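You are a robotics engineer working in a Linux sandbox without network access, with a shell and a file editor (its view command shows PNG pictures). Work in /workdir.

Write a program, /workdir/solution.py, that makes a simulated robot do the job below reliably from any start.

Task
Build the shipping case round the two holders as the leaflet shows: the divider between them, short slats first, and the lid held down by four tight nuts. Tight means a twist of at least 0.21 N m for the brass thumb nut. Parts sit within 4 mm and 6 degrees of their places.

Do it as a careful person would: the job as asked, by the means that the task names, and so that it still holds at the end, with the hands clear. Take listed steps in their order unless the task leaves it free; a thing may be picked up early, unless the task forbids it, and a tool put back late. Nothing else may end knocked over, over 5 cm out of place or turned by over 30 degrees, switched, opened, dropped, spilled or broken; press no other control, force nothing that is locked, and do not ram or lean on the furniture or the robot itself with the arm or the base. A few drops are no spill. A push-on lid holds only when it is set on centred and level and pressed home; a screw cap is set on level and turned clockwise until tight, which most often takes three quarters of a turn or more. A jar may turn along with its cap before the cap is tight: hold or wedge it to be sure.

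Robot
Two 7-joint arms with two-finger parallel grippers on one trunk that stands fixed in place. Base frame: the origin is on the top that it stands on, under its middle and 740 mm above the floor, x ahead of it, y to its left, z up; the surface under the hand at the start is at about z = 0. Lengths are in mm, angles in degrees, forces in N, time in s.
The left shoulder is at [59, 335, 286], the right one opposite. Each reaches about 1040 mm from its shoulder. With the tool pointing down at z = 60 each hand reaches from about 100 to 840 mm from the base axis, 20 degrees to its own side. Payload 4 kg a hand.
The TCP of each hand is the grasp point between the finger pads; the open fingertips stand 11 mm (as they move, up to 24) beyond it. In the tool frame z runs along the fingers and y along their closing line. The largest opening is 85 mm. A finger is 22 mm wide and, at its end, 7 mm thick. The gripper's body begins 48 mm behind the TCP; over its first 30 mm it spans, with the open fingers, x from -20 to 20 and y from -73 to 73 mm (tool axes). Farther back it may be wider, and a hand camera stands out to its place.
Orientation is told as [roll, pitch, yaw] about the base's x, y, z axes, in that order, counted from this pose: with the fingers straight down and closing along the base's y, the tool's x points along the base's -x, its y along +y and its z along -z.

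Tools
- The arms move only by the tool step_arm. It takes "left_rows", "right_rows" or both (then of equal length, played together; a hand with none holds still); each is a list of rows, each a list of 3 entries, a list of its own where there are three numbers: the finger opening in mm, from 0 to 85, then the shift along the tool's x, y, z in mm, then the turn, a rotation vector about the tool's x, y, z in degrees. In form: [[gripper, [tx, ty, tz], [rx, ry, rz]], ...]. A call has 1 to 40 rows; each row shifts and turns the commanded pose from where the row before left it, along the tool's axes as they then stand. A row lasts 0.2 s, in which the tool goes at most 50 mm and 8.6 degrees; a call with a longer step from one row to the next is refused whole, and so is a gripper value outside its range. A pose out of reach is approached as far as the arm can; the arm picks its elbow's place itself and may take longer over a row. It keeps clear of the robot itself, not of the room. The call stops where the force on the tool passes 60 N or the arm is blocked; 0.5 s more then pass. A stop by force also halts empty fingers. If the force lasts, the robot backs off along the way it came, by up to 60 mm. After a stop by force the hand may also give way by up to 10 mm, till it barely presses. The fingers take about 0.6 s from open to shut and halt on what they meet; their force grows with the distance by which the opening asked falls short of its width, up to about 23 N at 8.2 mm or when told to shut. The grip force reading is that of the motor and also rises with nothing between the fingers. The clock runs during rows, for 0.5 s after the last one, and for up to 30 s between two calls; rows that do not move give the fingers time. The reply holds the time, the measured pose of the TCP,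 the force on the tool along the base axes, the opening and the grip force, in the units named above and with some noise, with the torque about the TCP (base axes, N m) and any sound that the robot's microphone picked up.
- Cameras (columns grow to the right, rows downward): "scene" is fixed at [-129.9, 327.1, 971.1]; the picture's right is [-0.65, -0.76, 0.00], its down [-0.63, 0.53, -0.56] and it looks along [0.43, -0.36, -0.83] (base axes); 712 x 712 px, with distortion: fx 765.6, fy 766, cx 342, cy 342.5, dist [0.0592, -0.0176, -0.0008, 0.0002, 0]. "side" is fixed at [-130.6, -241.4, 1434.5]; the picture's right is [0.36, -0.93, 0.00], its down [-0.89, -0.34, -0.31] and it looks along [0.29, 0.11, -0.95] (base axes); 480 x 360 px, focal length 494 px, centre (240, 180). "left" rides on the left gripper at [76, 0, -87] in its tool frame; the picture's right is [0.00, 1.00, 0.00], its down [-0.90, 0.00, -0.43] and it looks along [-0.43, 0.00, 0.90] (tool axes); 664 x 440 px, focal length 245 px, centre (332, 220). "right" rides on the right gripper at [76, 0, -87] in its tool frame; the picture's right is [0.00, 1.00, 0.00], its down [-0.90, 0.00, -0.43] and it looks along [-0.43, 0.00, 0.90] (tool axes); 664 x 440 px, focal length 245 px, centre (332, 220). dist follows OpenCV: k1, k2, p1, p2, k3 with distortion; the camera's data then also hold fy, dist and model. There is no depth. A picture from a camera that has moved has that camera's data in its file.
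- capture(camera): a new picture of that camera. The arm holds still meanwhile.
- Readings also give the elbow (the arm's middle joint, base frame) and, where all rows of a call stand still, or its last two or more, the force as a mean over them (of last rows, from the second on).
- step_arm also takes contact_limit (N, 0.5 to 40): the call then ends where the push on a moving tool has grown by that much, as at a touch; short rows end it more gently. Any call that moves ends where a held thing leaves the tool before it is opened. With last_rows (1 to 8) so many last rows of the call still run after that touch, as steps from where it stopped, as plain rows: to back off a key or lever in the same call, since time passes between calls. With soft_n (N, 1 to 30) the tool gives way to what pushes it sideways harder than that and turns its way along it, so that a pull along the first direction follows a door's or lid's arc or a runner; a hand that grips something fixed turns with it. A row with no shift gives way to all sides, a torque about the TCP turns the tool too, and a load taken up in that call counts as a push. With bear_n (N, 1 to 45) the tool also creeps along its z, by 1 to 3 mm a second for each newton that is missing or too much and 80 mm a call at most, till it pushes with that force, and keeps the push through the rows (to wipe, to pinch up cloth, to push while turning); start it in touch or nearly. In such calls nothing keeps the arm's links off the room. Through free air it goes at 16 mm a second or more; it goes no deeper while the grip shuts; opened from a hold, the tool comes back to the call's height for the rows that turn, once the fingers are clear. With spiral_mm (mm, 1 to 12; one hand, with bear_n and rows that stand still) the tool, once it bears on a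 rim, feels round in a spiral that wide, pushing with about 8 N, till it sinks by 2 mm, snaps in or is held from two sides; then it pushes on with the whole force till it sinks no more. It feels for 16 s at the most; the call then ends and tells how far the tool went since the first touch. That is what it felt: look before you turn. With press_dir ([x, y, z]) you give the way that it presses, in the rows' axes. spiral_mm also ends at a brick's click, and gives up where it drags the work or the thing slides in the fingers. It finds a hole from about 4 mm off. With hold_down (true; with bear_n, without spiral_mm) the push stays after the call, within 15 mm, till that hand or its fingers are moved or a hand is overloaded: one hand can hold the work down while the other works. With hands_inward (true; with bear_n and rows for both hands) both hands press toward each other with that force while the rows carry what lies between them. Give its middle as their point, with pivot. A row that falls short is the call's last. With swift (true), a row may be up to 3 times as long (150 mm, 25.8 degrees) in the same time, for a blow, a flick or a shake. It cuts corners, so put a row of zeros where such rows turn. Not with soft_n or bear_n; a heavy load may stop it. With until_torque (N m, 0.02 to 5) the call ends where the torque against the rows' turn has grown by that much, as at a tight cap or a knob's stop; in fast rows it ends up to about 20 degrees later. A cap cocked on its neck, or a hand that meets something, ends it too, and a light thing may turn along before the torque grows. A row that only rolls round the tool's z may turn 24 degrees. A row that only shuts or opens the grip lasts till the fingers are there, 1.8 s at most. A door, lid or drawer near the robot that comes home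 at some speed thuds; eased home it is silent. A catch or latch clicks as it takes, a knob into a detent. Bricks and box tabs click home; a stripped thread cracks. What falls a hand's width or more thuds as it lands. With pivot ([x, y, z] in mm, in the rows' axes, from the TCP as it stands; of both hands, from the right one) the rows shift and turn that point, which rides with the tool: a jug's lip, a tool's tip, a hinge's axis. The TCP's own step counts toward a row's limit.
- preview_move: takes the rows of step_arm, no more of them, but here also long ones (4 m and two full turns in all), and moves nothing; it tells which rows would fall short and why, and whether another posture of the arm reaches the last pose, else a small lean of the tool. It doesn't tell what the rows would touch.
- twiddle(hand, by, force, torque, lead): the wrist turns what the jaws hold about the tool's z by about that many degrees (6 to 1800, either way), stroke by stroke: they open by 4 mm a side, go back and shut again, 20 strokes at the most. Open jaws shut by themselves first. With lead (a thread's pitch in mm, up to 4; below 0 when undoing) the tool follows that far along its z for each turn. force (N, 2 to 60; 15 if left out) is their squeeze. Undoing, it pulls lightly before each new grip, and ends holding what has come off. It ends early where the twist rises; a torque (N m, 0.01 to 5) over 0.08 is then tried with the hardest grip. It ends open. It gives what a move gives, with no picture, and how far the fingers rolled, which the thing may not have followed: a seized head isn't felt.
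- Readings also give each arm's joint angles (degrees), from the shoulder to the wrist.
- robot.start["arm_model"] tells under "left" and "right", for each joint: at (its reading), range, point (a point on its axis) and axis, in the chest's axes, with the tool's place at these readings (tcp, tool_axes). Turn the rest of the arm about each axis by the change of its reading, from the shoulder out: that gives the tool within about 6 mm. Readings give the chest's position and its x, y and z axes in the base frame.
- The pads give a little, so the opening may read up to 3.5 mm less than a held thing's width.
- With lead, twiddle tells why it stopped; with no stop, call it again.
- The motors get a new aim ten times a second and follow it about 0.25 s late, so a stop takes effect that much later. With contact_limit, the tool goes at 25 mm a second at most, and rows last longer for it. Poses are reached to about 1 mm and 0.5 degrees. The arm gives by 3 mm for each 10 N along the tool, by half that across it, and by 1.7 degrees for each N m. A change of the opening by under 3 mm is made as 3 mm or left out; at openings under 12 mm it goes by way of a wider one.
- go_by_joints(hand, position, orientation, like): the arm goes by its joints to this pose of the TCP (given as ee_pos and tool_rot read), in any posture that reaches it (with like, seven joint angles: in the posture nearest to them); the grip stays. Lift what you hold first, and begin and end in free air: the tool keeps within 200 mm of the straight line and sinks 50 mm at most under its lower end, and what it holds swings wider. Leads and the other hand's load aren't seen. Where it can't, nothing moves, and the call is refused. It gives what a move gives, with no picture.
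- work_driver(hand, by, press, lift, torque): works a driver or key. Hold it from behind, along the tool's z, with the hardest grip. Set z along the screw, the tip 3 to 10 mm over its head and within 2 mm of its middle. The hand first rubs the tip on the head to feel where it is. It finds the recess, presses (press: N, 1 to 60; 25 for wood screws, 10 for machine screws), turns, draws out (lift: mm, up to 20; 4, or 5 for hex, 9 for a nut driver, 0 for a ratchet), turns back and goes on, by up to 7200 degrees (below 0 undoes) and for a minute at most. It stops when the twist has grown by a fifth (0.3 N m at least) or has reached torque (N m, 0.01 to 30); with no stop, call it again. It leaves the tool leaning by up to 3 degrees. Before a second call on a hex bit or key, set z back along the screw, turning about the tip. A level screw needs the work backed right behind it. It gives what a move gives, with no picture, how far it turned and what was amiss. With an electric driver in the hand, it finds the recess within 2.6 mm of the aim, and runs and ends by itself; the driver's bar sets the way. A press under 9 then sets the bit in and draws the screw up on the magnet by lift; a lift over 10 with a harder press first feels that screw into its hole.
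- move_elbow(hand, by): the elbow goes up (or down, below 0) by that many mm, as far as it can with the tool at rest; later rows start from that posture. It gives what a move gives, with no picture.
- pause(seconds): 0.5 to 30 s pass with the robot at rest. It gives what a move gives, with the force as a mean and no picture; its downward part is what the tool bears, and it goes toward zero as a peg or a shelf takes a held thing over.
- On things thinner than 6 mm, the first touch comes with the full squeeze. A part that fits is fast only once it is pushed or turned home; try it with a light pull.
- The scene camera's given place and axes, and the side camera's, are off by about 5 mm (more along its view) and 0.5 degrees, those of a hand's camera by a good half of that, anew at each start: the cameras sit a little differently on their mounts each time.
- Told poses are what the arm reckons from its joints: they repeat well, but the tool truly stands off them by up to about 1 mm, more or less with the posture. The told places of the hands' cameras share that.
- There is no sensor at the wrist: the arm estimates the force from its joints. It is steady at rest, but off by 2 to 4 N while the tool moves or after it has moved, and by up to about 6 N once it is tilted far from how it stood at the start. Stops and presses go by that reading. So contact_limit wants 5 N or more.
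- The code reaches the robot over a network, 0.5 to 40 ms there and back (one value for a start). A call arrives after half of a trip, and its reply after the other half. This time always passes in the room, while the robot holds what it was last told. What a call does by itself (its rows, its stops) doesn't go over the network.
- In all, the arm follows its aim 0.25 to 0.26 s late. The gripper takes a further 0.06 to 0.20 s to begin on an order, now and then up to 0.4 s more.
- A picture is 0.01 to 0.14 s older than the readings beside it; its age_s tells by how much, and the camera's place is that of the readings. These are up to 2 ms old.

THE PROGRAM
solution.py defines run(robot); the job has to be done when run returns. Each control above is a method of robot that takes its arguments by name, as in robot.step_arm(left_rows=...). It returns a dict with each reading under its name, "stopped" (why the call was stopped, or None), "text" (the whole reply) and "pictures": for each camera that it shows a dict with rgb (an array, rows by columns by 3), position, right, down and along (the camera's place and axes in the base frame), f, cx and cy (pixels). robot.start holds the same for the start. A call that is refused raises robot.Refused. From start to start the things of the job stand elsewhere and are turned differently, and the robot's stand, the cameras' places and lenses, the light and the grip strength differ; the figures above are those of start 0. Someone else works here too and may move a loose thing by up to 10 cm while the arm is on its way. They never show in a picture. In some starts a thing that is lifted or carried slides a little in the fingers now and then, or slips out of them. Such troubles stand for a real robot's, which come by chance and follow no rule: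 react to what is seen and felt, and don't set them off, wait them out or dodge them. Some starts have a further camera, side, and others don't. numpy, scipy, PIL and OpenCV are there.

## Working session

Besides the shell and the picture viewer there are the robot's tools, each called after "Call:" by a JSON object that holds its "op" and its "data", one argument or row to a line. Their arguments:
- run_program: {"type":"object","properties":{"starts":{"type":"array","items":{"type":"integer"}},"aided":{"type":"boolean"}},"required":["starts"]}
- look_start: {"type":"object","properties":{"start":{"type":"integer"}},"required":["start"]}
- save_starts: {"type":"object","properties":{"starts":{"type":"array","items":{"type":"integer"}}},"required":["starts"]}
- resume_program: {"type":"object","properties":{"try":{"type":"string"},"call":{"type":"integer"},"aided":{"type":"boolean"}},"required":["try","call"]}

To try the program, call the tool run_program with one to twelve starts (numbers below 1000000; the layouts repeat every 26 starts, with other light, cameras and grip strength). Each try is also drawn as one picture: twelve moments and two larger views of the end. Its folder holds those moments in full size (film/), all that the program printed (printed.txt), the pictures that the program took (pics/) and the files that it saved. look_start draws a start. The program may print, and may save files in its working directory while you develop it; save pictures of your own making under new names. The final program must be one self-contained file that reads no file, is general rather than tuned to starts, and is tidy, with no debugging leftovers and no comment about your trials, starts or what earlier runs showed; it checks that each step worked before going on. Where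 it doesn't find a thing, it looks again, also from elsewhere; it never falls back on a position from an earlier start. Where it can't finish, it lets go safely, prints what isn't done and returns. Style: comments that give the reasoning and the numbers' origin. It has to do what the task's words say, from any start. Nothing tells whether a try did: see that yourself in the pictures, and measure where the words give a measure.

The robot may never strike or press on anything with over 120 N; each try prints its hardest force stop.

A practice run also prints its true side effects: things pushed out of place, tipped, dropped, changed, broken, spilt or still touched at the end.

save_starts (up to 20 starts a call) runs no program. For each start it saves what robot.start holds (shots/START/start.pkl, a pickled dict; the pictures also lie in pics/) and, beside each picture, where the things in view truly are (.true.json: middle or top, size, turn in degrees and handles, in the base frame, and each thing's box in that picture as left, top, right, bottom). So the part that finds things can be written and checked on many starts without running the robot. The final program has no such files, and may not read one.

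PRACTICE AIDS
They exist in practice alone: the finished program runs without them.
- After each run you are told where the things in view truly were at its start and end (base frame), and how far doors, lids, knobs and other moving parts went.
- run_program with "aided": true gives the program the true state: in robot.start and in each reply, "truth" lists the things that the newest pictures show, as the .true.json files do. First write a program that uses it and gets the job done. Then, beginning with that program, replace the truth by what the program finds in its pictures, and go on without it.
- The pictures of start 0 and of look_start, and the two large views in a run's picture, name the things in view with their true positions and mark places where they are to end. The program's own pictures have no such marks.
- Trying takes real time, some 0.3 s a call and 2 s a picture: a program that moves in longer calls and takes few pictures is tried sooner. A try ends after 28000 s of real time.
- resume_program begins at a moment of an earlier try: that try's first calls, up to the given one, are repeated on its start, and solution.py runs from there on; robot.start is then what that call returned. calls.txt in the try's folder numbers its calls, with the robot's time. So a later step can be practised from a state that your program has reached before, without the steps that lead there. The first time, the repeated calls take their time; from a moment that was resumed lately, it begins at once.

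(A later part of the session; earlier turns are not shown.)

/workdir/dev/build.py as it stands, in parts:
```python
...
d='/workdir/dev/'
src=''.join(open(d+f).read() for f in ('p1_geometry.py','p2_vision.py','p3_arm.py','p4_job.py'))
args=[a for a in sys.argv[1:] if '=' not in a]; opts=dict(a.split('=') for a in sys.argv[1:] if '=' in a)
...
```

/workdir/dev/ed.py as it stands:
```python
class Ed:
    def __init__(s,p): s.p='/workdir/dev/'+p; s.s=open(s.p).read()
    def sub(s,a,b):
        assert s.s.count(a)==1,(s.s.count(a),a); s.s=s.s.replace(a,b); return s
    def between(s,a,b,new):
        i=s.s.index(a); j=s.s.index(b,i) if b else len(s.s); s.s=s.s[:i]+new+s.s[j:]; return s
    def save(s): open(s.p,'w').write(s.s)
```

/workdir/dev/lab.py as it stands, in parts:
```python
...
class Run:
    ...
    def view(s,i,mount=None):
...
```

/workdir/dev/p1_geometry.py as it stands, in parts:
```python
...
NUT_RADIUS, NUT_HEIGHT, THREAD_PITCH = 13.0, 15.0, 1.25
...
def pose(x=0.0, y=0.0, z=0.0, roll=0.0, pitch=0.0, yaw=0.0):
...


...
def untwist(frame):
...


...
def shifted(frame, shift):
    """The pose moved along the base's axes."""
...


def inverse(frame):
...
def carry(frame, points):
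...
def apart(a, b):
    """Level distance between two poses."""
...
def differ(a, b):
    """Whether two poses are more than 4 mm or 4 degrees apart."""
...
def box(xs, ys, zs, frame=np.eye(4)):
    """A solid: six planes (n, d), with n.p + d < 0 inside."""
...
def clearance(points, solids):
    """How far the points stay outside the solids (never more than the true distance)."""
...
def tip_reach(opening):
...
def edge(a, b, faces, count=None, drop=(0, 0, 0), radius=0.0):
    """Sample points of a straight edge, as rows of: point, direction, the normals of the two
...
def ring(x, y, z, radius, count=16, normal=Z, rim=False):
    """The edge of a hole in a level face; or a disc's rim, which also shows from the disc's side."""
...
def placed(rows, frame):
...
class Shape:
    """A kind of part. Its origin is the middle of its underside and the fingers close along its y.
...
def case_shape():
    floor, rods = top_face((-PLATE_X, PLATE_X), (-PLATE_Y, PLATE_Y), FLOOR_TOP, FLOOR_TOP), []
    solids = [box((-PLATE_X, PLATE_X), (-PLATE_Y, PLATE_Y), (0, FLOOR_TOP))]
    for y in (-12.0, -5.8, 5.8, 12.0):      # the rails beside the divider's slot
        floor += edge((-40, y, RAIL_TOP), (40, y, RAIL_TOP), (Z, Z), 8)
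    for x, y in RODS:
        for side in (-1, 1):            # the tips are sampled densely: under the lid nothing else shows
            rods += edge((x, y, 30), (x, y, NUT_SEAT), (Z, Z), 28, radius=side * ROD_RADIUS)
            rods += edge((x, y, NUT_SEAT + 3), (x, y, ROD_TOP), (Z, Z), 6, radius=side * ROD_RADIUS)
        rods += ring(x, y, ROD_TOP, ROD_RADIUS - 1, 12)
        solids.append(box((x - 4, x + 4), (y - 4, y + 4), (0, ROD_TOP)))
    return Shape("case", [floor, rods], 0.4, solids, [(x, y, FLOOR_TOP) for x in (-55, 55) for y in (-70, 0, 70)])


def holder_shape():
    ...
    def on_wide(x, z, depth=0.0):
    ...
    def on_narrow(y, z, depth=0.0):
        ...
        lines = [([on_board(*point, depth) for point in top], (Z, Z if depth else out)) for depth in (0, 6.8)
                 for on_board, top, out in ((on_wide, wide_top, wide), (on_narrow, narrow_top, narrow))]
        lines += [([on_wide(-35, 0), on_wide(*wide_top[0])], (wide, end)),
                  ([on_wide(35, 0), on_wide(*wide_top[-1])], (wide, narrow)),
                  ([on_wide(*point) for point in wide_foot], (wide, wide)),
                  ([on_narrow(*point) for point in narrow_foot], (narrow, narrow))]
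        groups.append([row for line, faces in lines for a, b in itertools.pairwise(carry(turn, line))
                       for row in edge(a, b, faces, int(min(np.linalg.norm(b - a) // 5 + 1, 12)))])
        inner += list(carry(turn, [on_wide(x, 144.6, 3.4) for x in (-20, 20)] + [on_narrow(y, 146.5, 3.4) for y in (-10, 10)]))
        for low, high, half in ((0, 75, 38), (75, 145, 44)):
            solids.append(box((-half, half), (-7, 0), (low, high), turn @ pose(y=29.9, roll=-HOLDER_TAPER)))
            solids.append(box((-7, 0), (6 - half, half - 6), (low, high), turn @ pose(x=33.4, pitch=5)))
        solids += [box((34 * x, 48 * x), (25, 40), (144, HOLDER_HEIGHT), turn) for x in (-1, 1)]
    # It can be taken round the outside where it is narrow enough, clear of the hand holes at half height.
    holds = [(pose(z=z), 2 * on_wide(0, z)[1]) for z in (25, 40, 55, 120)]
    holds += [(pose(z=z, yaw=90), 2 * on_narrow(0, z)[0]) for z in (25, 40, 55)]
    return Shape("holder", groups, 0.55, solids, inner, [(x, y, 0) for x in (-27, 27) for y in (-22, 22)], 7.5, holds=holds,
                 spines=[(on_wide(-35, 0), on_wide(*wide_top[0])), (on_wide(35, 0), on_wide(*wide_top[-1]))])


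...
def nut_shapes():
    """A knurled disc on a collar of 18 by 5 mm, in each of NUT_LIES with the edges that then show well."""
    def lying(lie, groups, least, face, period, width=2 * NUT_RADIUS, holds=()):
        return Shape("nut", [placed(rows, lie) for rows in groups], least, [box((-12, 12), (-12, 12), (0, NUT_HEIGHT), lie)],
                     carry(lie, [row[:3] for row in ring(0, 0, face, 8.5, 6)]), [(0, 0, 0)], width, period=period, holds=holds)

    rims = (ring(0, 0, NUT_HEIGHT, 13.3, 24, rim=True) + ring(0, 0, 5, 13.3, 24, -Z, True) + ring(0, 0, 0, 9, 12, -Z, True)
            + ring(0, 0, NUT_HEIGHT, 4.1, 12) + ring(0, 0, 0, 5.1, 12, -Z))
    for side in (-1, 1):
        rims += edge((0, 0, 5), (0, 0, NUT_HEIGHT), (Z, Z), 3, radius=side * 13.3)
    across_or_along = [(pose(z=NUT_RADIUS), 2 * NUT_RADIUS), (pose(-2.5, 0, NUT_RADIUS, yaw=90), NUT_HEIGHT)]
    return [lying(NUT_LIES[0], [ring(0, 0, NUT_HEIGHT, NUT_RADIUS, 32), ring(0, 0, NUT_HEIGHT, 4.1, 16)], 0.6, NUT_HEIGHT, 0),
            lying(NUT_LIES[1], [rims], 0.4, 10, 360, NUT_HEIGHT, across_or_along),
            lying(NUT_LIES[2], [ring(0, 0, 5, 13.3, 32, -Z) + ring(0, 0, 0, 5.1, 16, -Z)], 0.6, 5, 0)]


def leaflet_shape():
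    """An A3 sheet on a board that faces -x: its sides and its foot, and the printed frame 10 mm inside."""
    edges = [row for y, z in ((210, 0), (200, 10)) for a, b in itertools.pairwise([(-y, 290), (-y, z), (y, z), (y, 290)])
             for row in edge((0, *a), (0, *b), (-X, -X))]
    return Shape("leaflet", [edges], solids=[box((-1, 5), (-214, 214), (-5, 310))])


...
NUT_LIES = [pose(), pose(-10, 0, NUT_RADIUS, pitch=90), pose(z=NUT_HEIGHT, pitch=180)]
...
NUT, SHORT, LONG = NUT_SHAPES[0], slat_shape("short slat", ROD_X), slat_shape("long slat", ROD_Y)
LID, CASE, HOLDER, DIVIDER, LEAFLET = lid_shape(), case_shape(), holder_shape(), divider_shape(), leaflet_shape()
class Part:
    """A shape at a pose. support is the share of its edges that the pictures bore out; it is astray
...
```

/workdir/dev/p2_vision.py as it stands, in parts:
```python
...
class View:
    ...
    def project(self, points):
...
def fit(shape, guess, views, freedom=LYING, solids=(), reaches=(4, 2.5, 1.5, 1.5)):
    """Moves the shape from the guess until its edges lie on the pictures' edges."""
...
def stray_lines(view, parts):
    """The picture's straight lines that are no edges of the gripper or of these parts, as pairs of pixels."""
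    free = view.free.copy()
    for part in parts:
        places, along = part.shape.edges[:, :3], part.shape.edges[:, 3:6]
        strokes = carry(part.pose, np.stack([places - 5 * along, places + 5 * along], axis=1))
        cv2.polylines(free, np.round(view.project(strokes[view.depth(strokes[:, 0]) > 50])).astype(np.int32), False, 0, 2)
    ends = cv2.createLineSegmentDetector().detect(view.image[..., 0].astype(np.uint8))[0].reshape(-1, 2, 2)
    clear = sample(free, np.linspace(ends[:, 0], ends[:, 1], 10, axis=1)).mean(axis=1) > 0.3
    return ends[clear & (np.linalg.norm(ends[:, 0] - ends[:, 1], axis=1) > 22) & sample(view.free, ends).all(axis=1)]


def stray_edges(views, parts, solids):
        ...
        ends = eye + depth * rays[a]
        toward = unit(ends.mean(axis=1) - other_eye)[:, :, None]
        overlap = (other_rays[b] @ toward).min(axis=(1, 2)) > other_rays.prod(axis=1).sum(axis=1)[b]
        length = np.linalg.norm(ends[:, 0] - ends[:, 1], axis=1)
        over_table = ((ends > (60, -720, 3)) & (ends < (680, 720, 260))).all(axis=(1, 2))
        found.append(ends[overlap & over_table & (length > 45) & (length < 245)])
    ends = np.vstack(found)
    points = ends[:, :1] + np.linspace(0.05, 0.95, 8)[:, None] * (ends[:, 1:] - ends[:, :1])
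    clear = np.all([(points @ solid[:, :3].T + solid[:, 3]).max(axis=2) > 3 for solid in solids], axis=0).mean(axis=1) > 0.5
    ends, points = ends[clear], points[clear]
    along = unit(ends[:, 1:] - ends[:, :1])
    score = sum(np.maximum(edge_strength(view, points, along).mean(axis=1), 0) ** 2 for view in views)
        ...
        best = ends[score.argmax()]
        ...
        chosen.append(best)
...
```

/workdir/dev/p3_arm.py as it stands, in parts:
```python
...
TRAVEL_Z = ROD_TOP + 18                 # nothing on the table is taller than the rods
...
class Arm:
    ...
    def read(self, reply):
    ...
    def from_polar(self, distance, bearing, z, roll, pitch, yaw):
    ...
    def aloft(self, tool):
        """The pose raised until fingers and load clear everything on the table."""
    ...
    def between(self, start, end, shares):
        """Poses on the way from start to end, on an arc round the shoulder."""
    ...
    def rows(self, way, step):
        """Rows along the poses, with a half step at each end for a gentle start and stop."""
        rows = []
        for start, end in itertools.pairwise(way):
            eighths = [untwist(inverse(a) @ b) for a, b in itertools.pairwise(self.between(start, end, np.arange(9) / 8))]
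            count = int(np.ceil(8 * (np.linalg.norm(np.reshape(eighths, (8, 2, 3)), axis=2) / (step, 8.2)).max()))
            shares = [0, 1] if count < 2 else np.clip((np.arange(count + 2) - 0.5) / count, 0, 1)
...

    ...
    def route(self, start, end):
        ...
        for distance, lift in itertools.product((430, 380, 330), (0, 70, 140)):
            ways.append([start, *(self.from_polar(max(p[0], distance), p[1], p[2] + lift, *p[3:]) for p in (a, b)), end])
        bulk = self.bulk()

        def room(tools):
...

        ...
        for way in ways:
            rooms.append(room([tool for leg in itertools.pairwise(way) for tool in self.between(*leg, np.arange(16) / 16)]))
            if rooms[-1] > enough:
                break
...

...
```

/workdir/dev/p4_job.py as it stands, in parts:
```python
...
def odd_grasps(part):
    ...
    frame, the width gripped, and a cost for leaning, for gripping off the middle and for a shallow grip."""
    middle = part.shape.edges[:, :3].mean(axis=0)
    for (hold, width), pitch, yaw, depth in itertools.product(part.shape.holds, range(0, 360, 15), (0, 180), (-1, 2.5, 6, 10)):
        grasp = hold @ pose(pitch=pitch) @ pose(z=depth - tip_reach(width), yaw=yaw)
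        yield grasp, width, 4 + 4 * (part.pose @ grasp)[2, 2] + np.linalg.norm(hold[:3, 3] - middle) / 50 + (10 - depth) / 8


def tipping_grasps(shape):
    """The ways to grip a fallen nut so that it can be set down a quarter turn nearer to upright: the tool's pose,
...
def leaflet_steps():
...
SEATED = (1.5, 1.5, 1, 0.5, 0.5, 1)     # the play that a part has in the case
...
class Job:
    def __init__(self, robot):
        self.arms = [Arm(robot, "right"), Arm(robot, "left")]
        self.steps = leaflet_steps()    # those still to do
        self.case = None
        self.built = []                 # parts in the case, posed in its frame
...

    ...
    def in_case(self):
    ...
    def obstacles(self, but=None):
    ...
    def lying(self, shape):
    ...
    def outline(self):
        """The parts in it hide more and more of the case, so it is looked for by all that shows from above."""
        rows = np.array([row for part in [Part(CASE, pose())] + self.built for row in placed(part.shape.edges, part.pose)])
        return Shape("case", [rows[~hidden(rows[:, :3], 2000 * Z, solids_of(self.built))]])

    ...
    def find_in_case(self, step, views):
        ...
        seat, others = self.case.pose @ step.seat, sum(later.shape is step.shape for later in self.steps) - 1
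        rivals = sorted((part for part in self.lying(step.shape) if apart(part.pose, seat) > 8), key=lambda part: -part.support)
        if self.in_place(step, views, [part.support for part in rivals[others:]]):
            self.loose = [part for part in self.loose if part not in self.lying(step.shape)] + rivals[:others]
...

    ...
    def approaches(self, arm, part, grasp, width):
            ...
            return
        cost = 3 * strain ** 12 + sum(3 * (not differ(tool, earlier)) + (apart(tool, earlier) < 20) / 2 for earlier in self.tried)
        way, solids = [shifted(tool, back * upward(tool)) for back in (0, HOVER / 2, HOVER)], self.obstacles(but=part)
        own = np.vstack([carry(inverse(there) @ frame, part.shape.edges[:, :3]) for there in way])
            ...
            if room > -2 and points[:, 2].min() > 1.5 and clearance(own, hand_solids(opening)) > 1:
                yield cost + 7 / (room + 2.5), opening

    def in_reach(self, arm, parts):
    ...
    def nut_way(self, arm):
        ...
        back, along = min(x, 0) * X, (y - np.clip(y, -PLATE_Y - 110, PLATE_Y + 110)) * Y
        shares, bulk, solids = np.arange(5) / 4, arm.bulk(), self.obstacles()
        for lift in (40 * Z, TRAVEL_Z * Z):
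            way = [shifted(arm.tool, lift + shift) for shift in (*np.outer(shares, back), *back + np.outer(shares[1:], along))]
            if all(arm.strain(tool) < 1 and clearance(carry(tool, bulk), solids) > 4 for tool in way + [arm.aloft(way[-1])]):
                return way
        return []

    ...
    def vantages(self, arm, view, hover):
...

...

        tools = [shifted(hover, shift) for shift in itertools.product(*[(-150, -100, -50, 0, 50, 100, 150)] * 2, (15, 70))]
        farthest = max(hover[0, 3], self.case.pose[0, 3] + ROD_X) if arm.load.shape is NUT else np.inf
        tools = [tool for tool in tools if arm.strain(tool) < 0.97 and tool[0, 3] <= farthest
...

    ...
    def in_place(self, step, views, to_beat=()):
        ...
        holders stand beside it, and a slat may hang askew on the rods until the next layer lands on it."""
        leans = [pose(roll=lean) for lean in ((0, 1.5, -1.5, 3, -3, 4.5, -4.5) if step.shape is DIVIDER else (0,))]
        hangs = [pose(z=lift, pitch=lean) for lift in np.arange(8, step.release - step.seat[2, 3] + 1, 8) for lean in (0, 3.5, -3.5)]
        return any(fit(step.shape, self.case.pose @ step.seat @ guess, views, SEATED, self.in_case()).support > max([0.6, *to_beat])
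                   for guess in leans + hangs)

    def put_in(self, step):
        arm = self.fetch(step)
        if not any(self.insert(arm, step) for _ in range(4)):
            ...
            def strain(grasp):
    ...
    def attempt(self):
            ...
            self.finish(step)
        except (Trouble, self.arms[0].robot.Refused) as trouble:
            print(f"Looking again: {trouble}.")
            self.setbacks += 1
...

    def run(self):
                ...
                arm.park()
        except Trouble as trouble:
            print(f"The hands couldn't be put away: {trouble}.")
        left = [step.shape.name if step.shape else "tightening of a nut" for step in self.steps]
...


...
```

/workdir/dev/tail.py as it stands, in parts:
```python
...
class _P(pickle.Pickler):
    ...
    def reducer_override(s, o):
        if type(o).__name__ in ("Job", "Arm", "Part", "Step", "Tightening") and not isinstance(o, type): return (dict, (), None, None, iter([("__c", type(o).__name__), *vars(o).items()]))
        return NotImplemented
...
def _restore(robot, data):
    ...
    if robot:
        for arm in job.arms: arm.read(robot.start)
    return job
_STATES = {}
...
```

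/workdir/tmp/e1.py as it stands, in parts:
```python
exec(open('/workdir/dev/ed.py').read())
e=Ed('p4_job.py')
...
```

```bash
cd /workdir && cp -r dev dev_bak36 && python3 - <<'E'
exec(open('/workdir/dev/ed.py').read())
e=Ed('p1_geometry.py')
e.sub('''        inner += list(carry(turn, [on_wide(x, 144.6, 3.4) for x in (-20, 20)] + [on_narrow(y, 146.5, 3.4) for y in (-10, 10)]))
''','''        for side in (-1, 1):
            inner += list(carry(turn, [on_wide(20 * side, 144.6, 3.4), on_narrow(10 * side, 146.5, 3.4)]))
''')
e.sub('''    return Shape("holder", groups, 0.55, solids, inner, [(x, y, 0) for x in (-27, 27) for y in (-22, 22)], 7.5, holds=holds,
                 spines=[(on_wide(-35, 0), on_wide(*wide_top[0])), (on_wide(35, 0), on_wide(*wide_top[-1]))])
''','''    feet = [(x, y, 0) for x in (-27, 27) for y in (-22, 22)]
    corners = [(on_wide(-35, 0), on_wide(*wide_top[0])), (on_wide(35, 0), on_wide(*wide_top[-1]))]
    return Shape("holder", groups, 0.55, solids, inner, feet, 7.5, spines=corners, holds=holds)
''')
e.between('''    def lying(lie, groups''','''def leaflet_shape''','''    def lying(lie, groups, least, face, period, width=2 * NUT_RADIUS, holds=()):
        solids = [box((-12, 12), (-12, 12), (0, NUT_HEIGHT), lie)]
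        inner = carry(lie, [row[:3] for row in ring(0, 0, face, 8.5, 6)])
        return Shape("nut", [placed(rows, lie) for rows in groups], least, solids, inner, [(0, 0, 0)], width,
                     period=period, holds=holds)

    top_hole, bottom_hole = ring(0, 0, NUT_HEIGHT, 4.1, 16), ring(0, 0, 0, 5.1, 16, -Z)
    rims = (ring(0, 0, NUT_HEIGHT, 13.3, 24, rim=True) + ring(0, 0, 5, 13.3, 24, -Z, True)
            + ring(0, 0, 0, 9, 12, -Z, True) + ring(0, 0, NUT_HEIGHT, 4.1, 12) + ring(0, 0, 0, 5.1, 12, -Z))
    for side in (-1, 1):
        rims += edge((0, 0, 5), (0, 0, NUT_HEIGHT), (Z, Z), 3, radius=side * 13.3)
    across_or_along = [(pose(z=NUT_RADIUS), 2 * NUT_RADIUS), (pose(-2.5, 0, NUT_RADIUS, yaw=90), NUT_HEIGHT)]
    return [lying(NUT_LIES[0], [ring(0, 0, NUT_HEIGHT, NUT_RADIUS, 32), top_hole], 0.6, NUT_HEIGHT, 0),
            lying(NUT_LIES[1], [rims], 0.4, 10, 360, NUT_HEIGHT, across_or_along),
            lying(NUT_LIES[2], [ring(0, 0, 5, 13.3, 32, -Z) + bottom_hole], 0.6, 5, 0)]


''')
e.sub('''    edges = [row for y, z in ((210, 0), (200, 10)) for a, b in itertools.pairwise([(-y, 290), (-y, z), (y, z), (y, 290)])
             for row in edge((0, *a), (0, *b), (-X, -X))]
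''','''    lines = [[(0, -y, 290), (0, -y, z), (0, y, z), (0, y, 290)] for y, z in ((210, 0), (200, 10))]
    edges = [row for line in lines for a, b in itertools.pairwise(line) for row in edge(a, b, (-X, -X))]
''')
e.save()
e=Ed('p2_vision.py')
e.sub('''        cv2.polylines(free, np.round(view.project(strokes[view.depth(strokes[:, 0]) > 50])).astype(np.int32), False, 0, 2)
''','''        strokes = view.project(strokes[view.depth(strokes[:, 0]) > 50])
        cv2.polylines(free, np.round(strokes).astype(np.int32), False, 0, 2)
''')
e.sub('''    clear = np.all([(points @ solid[:, :3].T + solid[:, 3]).max(axis=2) > 3 for solid in solids], axis=0).mean(axis=1) > 0.5
''','''    outside = [(points @ solid[:, :3].T + solid[:, 3]).max(axis=2) > 3 for solid in solids]
    clear = np.all(outside, axis=0).mean(axis=1) > 0.5
''')
e.save()
e=Ed('p3_arm.py')
e.sub('''        """Rows along the poses, with a half step at each end for a gentle start and stop."""
        rows = []
        for start, end in itertools.pairwise(way):
            eighths = [untwist(inverse(a) @ b) for a, b in itertools.pairwise(self.between(start, end, np.arange(9) / 8))]
''','''        """Rows along the poses, of at most step mm and 8.2 degrees (the limits are 50 and 8.6), with
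        a half step at each end for a gentle start and stop."""
        rows = []
        for start, end in itertools.pairwise(way):
            marks = self.between(start, end, np.arange(9) / 8)
            eighths = [untwist(inverse(a) @ b) for a, b in itertools.pairwise(marks)]
''')
e.sub('''            ways.append([start, *(self.from_polar(max(p[0], distance), p[1], p[2] + lift, *p[3:]) for p in (a, b)), end])
''','''            farther = [self.from_polar(max(p[0], distance), p[1], p[2] + lift, *p[3:]) for p in (a, b)]
            ways.append([start, *farther, end])
''')
e.sub('''            rooms.append(room([tool for leg in itertools.pairwise(way) for tool in self.between(*leg, np.arange(16) / 16)]))
''','''            legs = itertools.pairwise(way)
            rooms.append(room([tool for leg in legs for tool in self.between(*leg, np.arange(16) / 16)]))
''')
e.save()
e=Ed('p4_job.py')
e.sub('''    middle = part.shape.edges[:, :3].mean(axis=0)
    for (hold, width), pitch, yaw, depth in itertools.product(part.shape.holds, range(0, 360, 15), (0, 180), (-1, 2.5, 6, 10)):
        grasp = hold @ pose(pitch=pitch) @ pose(z=depth - tip_reach(width), yaw=yaw)
        yield grasp, width, 4 + 4 * (part.pose @ grasp)[2, 2] + np.linalg.norm(hold[:3, 3] - middle) / 50 + (10 - depth) / 8
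''','''    middle = part.shape.edges[:, :3].mean(axis=0)
    for hold, width in part.shape.holds:
        for pitch, yaw, depth in itertools.product(range(0, 360, 15), (0, 180), (-1, 2.5, 6, 10)):
            grasp = hold @ pose(pitch=pitch) @ pose(z=depth - tip_reach(width), yaw=yaw)
            lean = 1 + (part.pose @ grasp)[2, 2]
            yield grasp, width, 4 * lean + np.linalg.norm(hold[:3, 3] - middle) / 50 + (10 - depth) / 8
''')
e.sub('''        rows = np.array([row for part in [Part(CASE, pose())] + self.built for row in placed(part.shape.edges, part.pose)])
''','''        rows = np.vstack([placed(part.shape.edges, part.pose) for part in [Part(CASE, pose())] + self.built])
''')
e.sub('''        rivals = sorted((part for part in self.lying(step.shape) if apart(part.pose, seat) > 8), key=lambda part: -part.support)
''','''        rivals = [part for part in self.lying(step.shape) if apart(part.pose, seat) > 8]
        rivals.sort(key=lambda part: -part.support)
''')
e.sub('''        cost = 3 * strain ** 12 + sum(3 * (not differ(tool, earlier)) + (apart(tool, earlier) < 20) / 2 for earlier in self.tried)
''','''        repeats = sum(3 * (not differ(tool, earlier)) + (apart(tool, earlier) < 20) / 2 for earlier in self.tried)
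''')
e.sub('''                yield cost + 7 / (room + 2.5), opening
''','''                yield 3 * strain ** 12 + repeats + 7 / (room + 2.5), opening
''')
e.sub('''        shares, bulk, solids = np.arange(5) / 4, arm.bulk(), self.obstacles()
        for lift in (40 * Z, TRAVEL_Z * Z):
            way = [shifted(arm.tool, lift + shift) for shift in (*np.outer(shares, back), *back + np.outer(shares[1:], along))]
            if all(arm.strain(tool) < 1 and clearance(carry(tool, bulk), solids) > 4 for tool in way + [arm.aloft(way[-1])]):
''','''        shifts = [*np.linspace(0, back, 5), *np.linspace(back, back + along, 5)[1:]]
        bulk, solids = arm.bulk(), self.obstacles()
        for lift in (40 * Z, TRAVEL_Z * Z):
            way = [shifted(arm.tool, lift + shift) for shift in shifts]
            tools = way + [arm.aloft(way[-1])]
            if all(arm.strain(tool) < 1 and clearance(carry(tool, bulk), solids) > 4 for tool in tools):
''')
e.sub('''        tools = [shifted(hover, shift) for shift in itertools.product(*[(-150, -100, -50, 0, 50, 100, 150)] * 2, (15, 70))]
''','''        aside = range(-150, 151, 50)
        tools = [shifted(hover, shift) for shift in itertools.product(aside, aside, (15, 70))]
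''')
e.sub('''        leans = [pose(roll=lean) for lean in ((0, 1.5, -1.5, 3, -3, 4.5, -4.5) if step.shape is DIVIDER else (0,))]
        hangs = [pose(z=lift, pitch=lean) for lift in np.arange(8, step.release - step.seat[2, 3] + 1, 8) for lean in (0, 3.5, -3.5)]
        return any(fit(step.shape, self.case.pose @ step.seat @ guess, views, SEATED, self.in_case()).support > max([0.6, *to_beat])
                   for guess in leans + hangs)
''','''        leans = [pose(roll=lean) for lean in ((0, 1.5, -1.5, 3, -3, 4.5, -4.5) if step.shape is DIVIDER else (0,))]
        lifts = np.arange(8, step.release - step.seat[2, 3] + 1, 8)
        hangs = [pose(z=lift, pitch=lean) for lift in lifts for lean in (0, 3.5, -3.5)]
        seat, least = self.case.pose @ step.seat, max([0.6, *to_beat])
        return any(fit(step.shape, seat @ guess, views, SEATED, self.in_case()).support > least
                   for guess in leans + hangs)
''')
e.save()
E
python3 dev/build.py && awk 'length>120' solution.py | wc -l; python3 - <<'E'
import numpy as np
def load(d):
    g={}; exec(''.join(open(f'/workdir/{d}/'+f).read() for f in ('p1_geometry.py','p2_vision.py','p3_arm.py','p4_job.py')),g); return g
a,b=load('dev_bak36'),load('dev')
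for n in 'HOLDER LEAFLET LID CASE SHORT LONG DIVIDER'.split():
    print(n,np.allclose(a[n].edges,b[n].edges),np.allclose(np.sort(a[n].inner,0),np.sort(b[n].inner,0)),np.allclose(a[n].spines,b[n].spines),np.allclose(a[n].feet,b[n].feet),a[n].width==b[n].width)
for s,t in zip(a['NUT_SHAPES'],b['NUT_SHAPES']): print(np.allclose(s.edges,t.edges),np.allclose(s.inner,t.inner),np.allclose(s.solids,t.solids),s.least==t.least,s.period==t.period,s.width==t.width)
pa=a['Part'](a['SHORT'],a['pose'](roll=80)); pb=b['Part'](b['SHORT'],b['pose'](roll=80))
print(np.allclose([c for *_,c in a['odd_grasps'](pa)],[c for *_,c in b['odd_grasps'](pb)]))
print(np.linspace(0,np.array([1.,2,0]),5))
E
ls dev/*.py; cat dev/build.py
```

```text
1782 lines
0
HOLDER True True True True True
LEAFLET True True True True True
LID True True True True True
CASE True True True True True
SHORT True True True True True
LONG True True True True True
DIVIDER True True True True True
True True True True True True
True True True True True True
True True True True True True
True
[[0.   0.   0.  ]
 [0.25 0.5  0.  ]
 [0.5  1.   0.  ]
 [0.75 1.5  0.  ]
 [1.   2.   0.  ]]
dev/base.py
dev/build.py
dev/cal1.py
dev/cal2.py
dev/dropper.py
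dev/e1.py
dev/e2.py
dev/e3.py
dev/e4.py
dev/e5.py
dev/e6.py
dev/e7.py
dev/e8.py
dev/e9.py
dev/ed.py
dev/fallen.py
dev/geo.py
dev/lab.py
dev/ld0.py
dev/meas.py
dev/meas2.py
dev/mont.py
dev/new1.py
dev/nonuts.py
dev/p1_geometry.py
dev/p2_vision.py
dev/p3_arm.py
dev/p4_job.py
dev/t1.py
dev/t10.py
dev/t2.py
dev/t3.py
dev/t4.py
dev/t5.py
dev/t6.py
dev/t7.py
dev/t8.py
dev/t9.py
dev/tail.py
"""build.py [final | debug [RUN CALL] [exp=FILE]]"""
import sys, pickle, base64, glob
d='/workdir/dev/'
src=''.join(open(d+f).read() for f in ('p1_geometry.py','p2_vision.py','p3_arm.py','p4_job.py'))
args=[a for a in sys.argv[1:] if '=' not in a]; opts=dict(a.split('=') for a in sys.argv[1:] if '=' in a)
if args and args[0]=='debug':
    tail=open(d+'tail.py').read()
    if len(args)>2:
        S=pickle.load(open(glob.glob('/workdir/runs/%03d_start%s/log.pkl'%(int(args[1].partition('_')[0]),args[1].partition('_')[2] or '*'))[0],'rb'))['states']; n=int(args[2])
        tail=tail.replace('_RESUME = None','_RESUME = %r'%base64.b64encode(pickle.dumps((n,S[n]))))
    if 'exp' in opts: tail=tail.replace('#EXPERIMENT',''.join(open(d+f).read() for f in opts['exp'].split(',')))
    src+=tail
open('/workdir/solution.py','w').write(src)
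compile(src,'solution.py','exec'); print(len(src.split('\n')),'lines')
```

```bash
cd /workdir && python3 - <<'E'
exec(open('/workdir/dev/ed.py').read())
e=Ed('p2_vision.py')
e.sub('''    ends, points = ends[clear], points[clear]
''','''    if not clear.any():
        return []
    ends, points = ends[clear], points[clear]
''')
e.save()
e=Ed('p4_job.py')
e.sub('''        self.steps = leaflet_steps()    # those still to do
''','''        self.mishaps = (Trouble, robot.Refused)
        self.steps = leaflet_steps()    # those still to do
''')
e.sub('''        except (Trouble, self.arms[0].robot.Refused) as trouble:
''','''        except self.mishaps as trouble:
''')
e.sub('''        except Trouble as trouble:
            print(f"The hands''','''        except self.mishaps as trouble:
            print(f"The hands''')
e.save()
t=open('dev/tail.py').read()
t=t.replace('''*vars(o).items()]))''','''*[kv for kv in vars(o).items() if kv[0] != "mishaps"]]))''')
t=t.replace('''        for arm in job.arms: arm.read(robot.start)
''','''        job.mishaps = (Trouble, robot.Refused)
        for arm in job.arms: arm.read(robot.start)
''')
open('dev/tail.py','w').write(t)
E
python3 dev/build.py debug && cp -r dev dev_bak37
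```

```text
1942 lines
```

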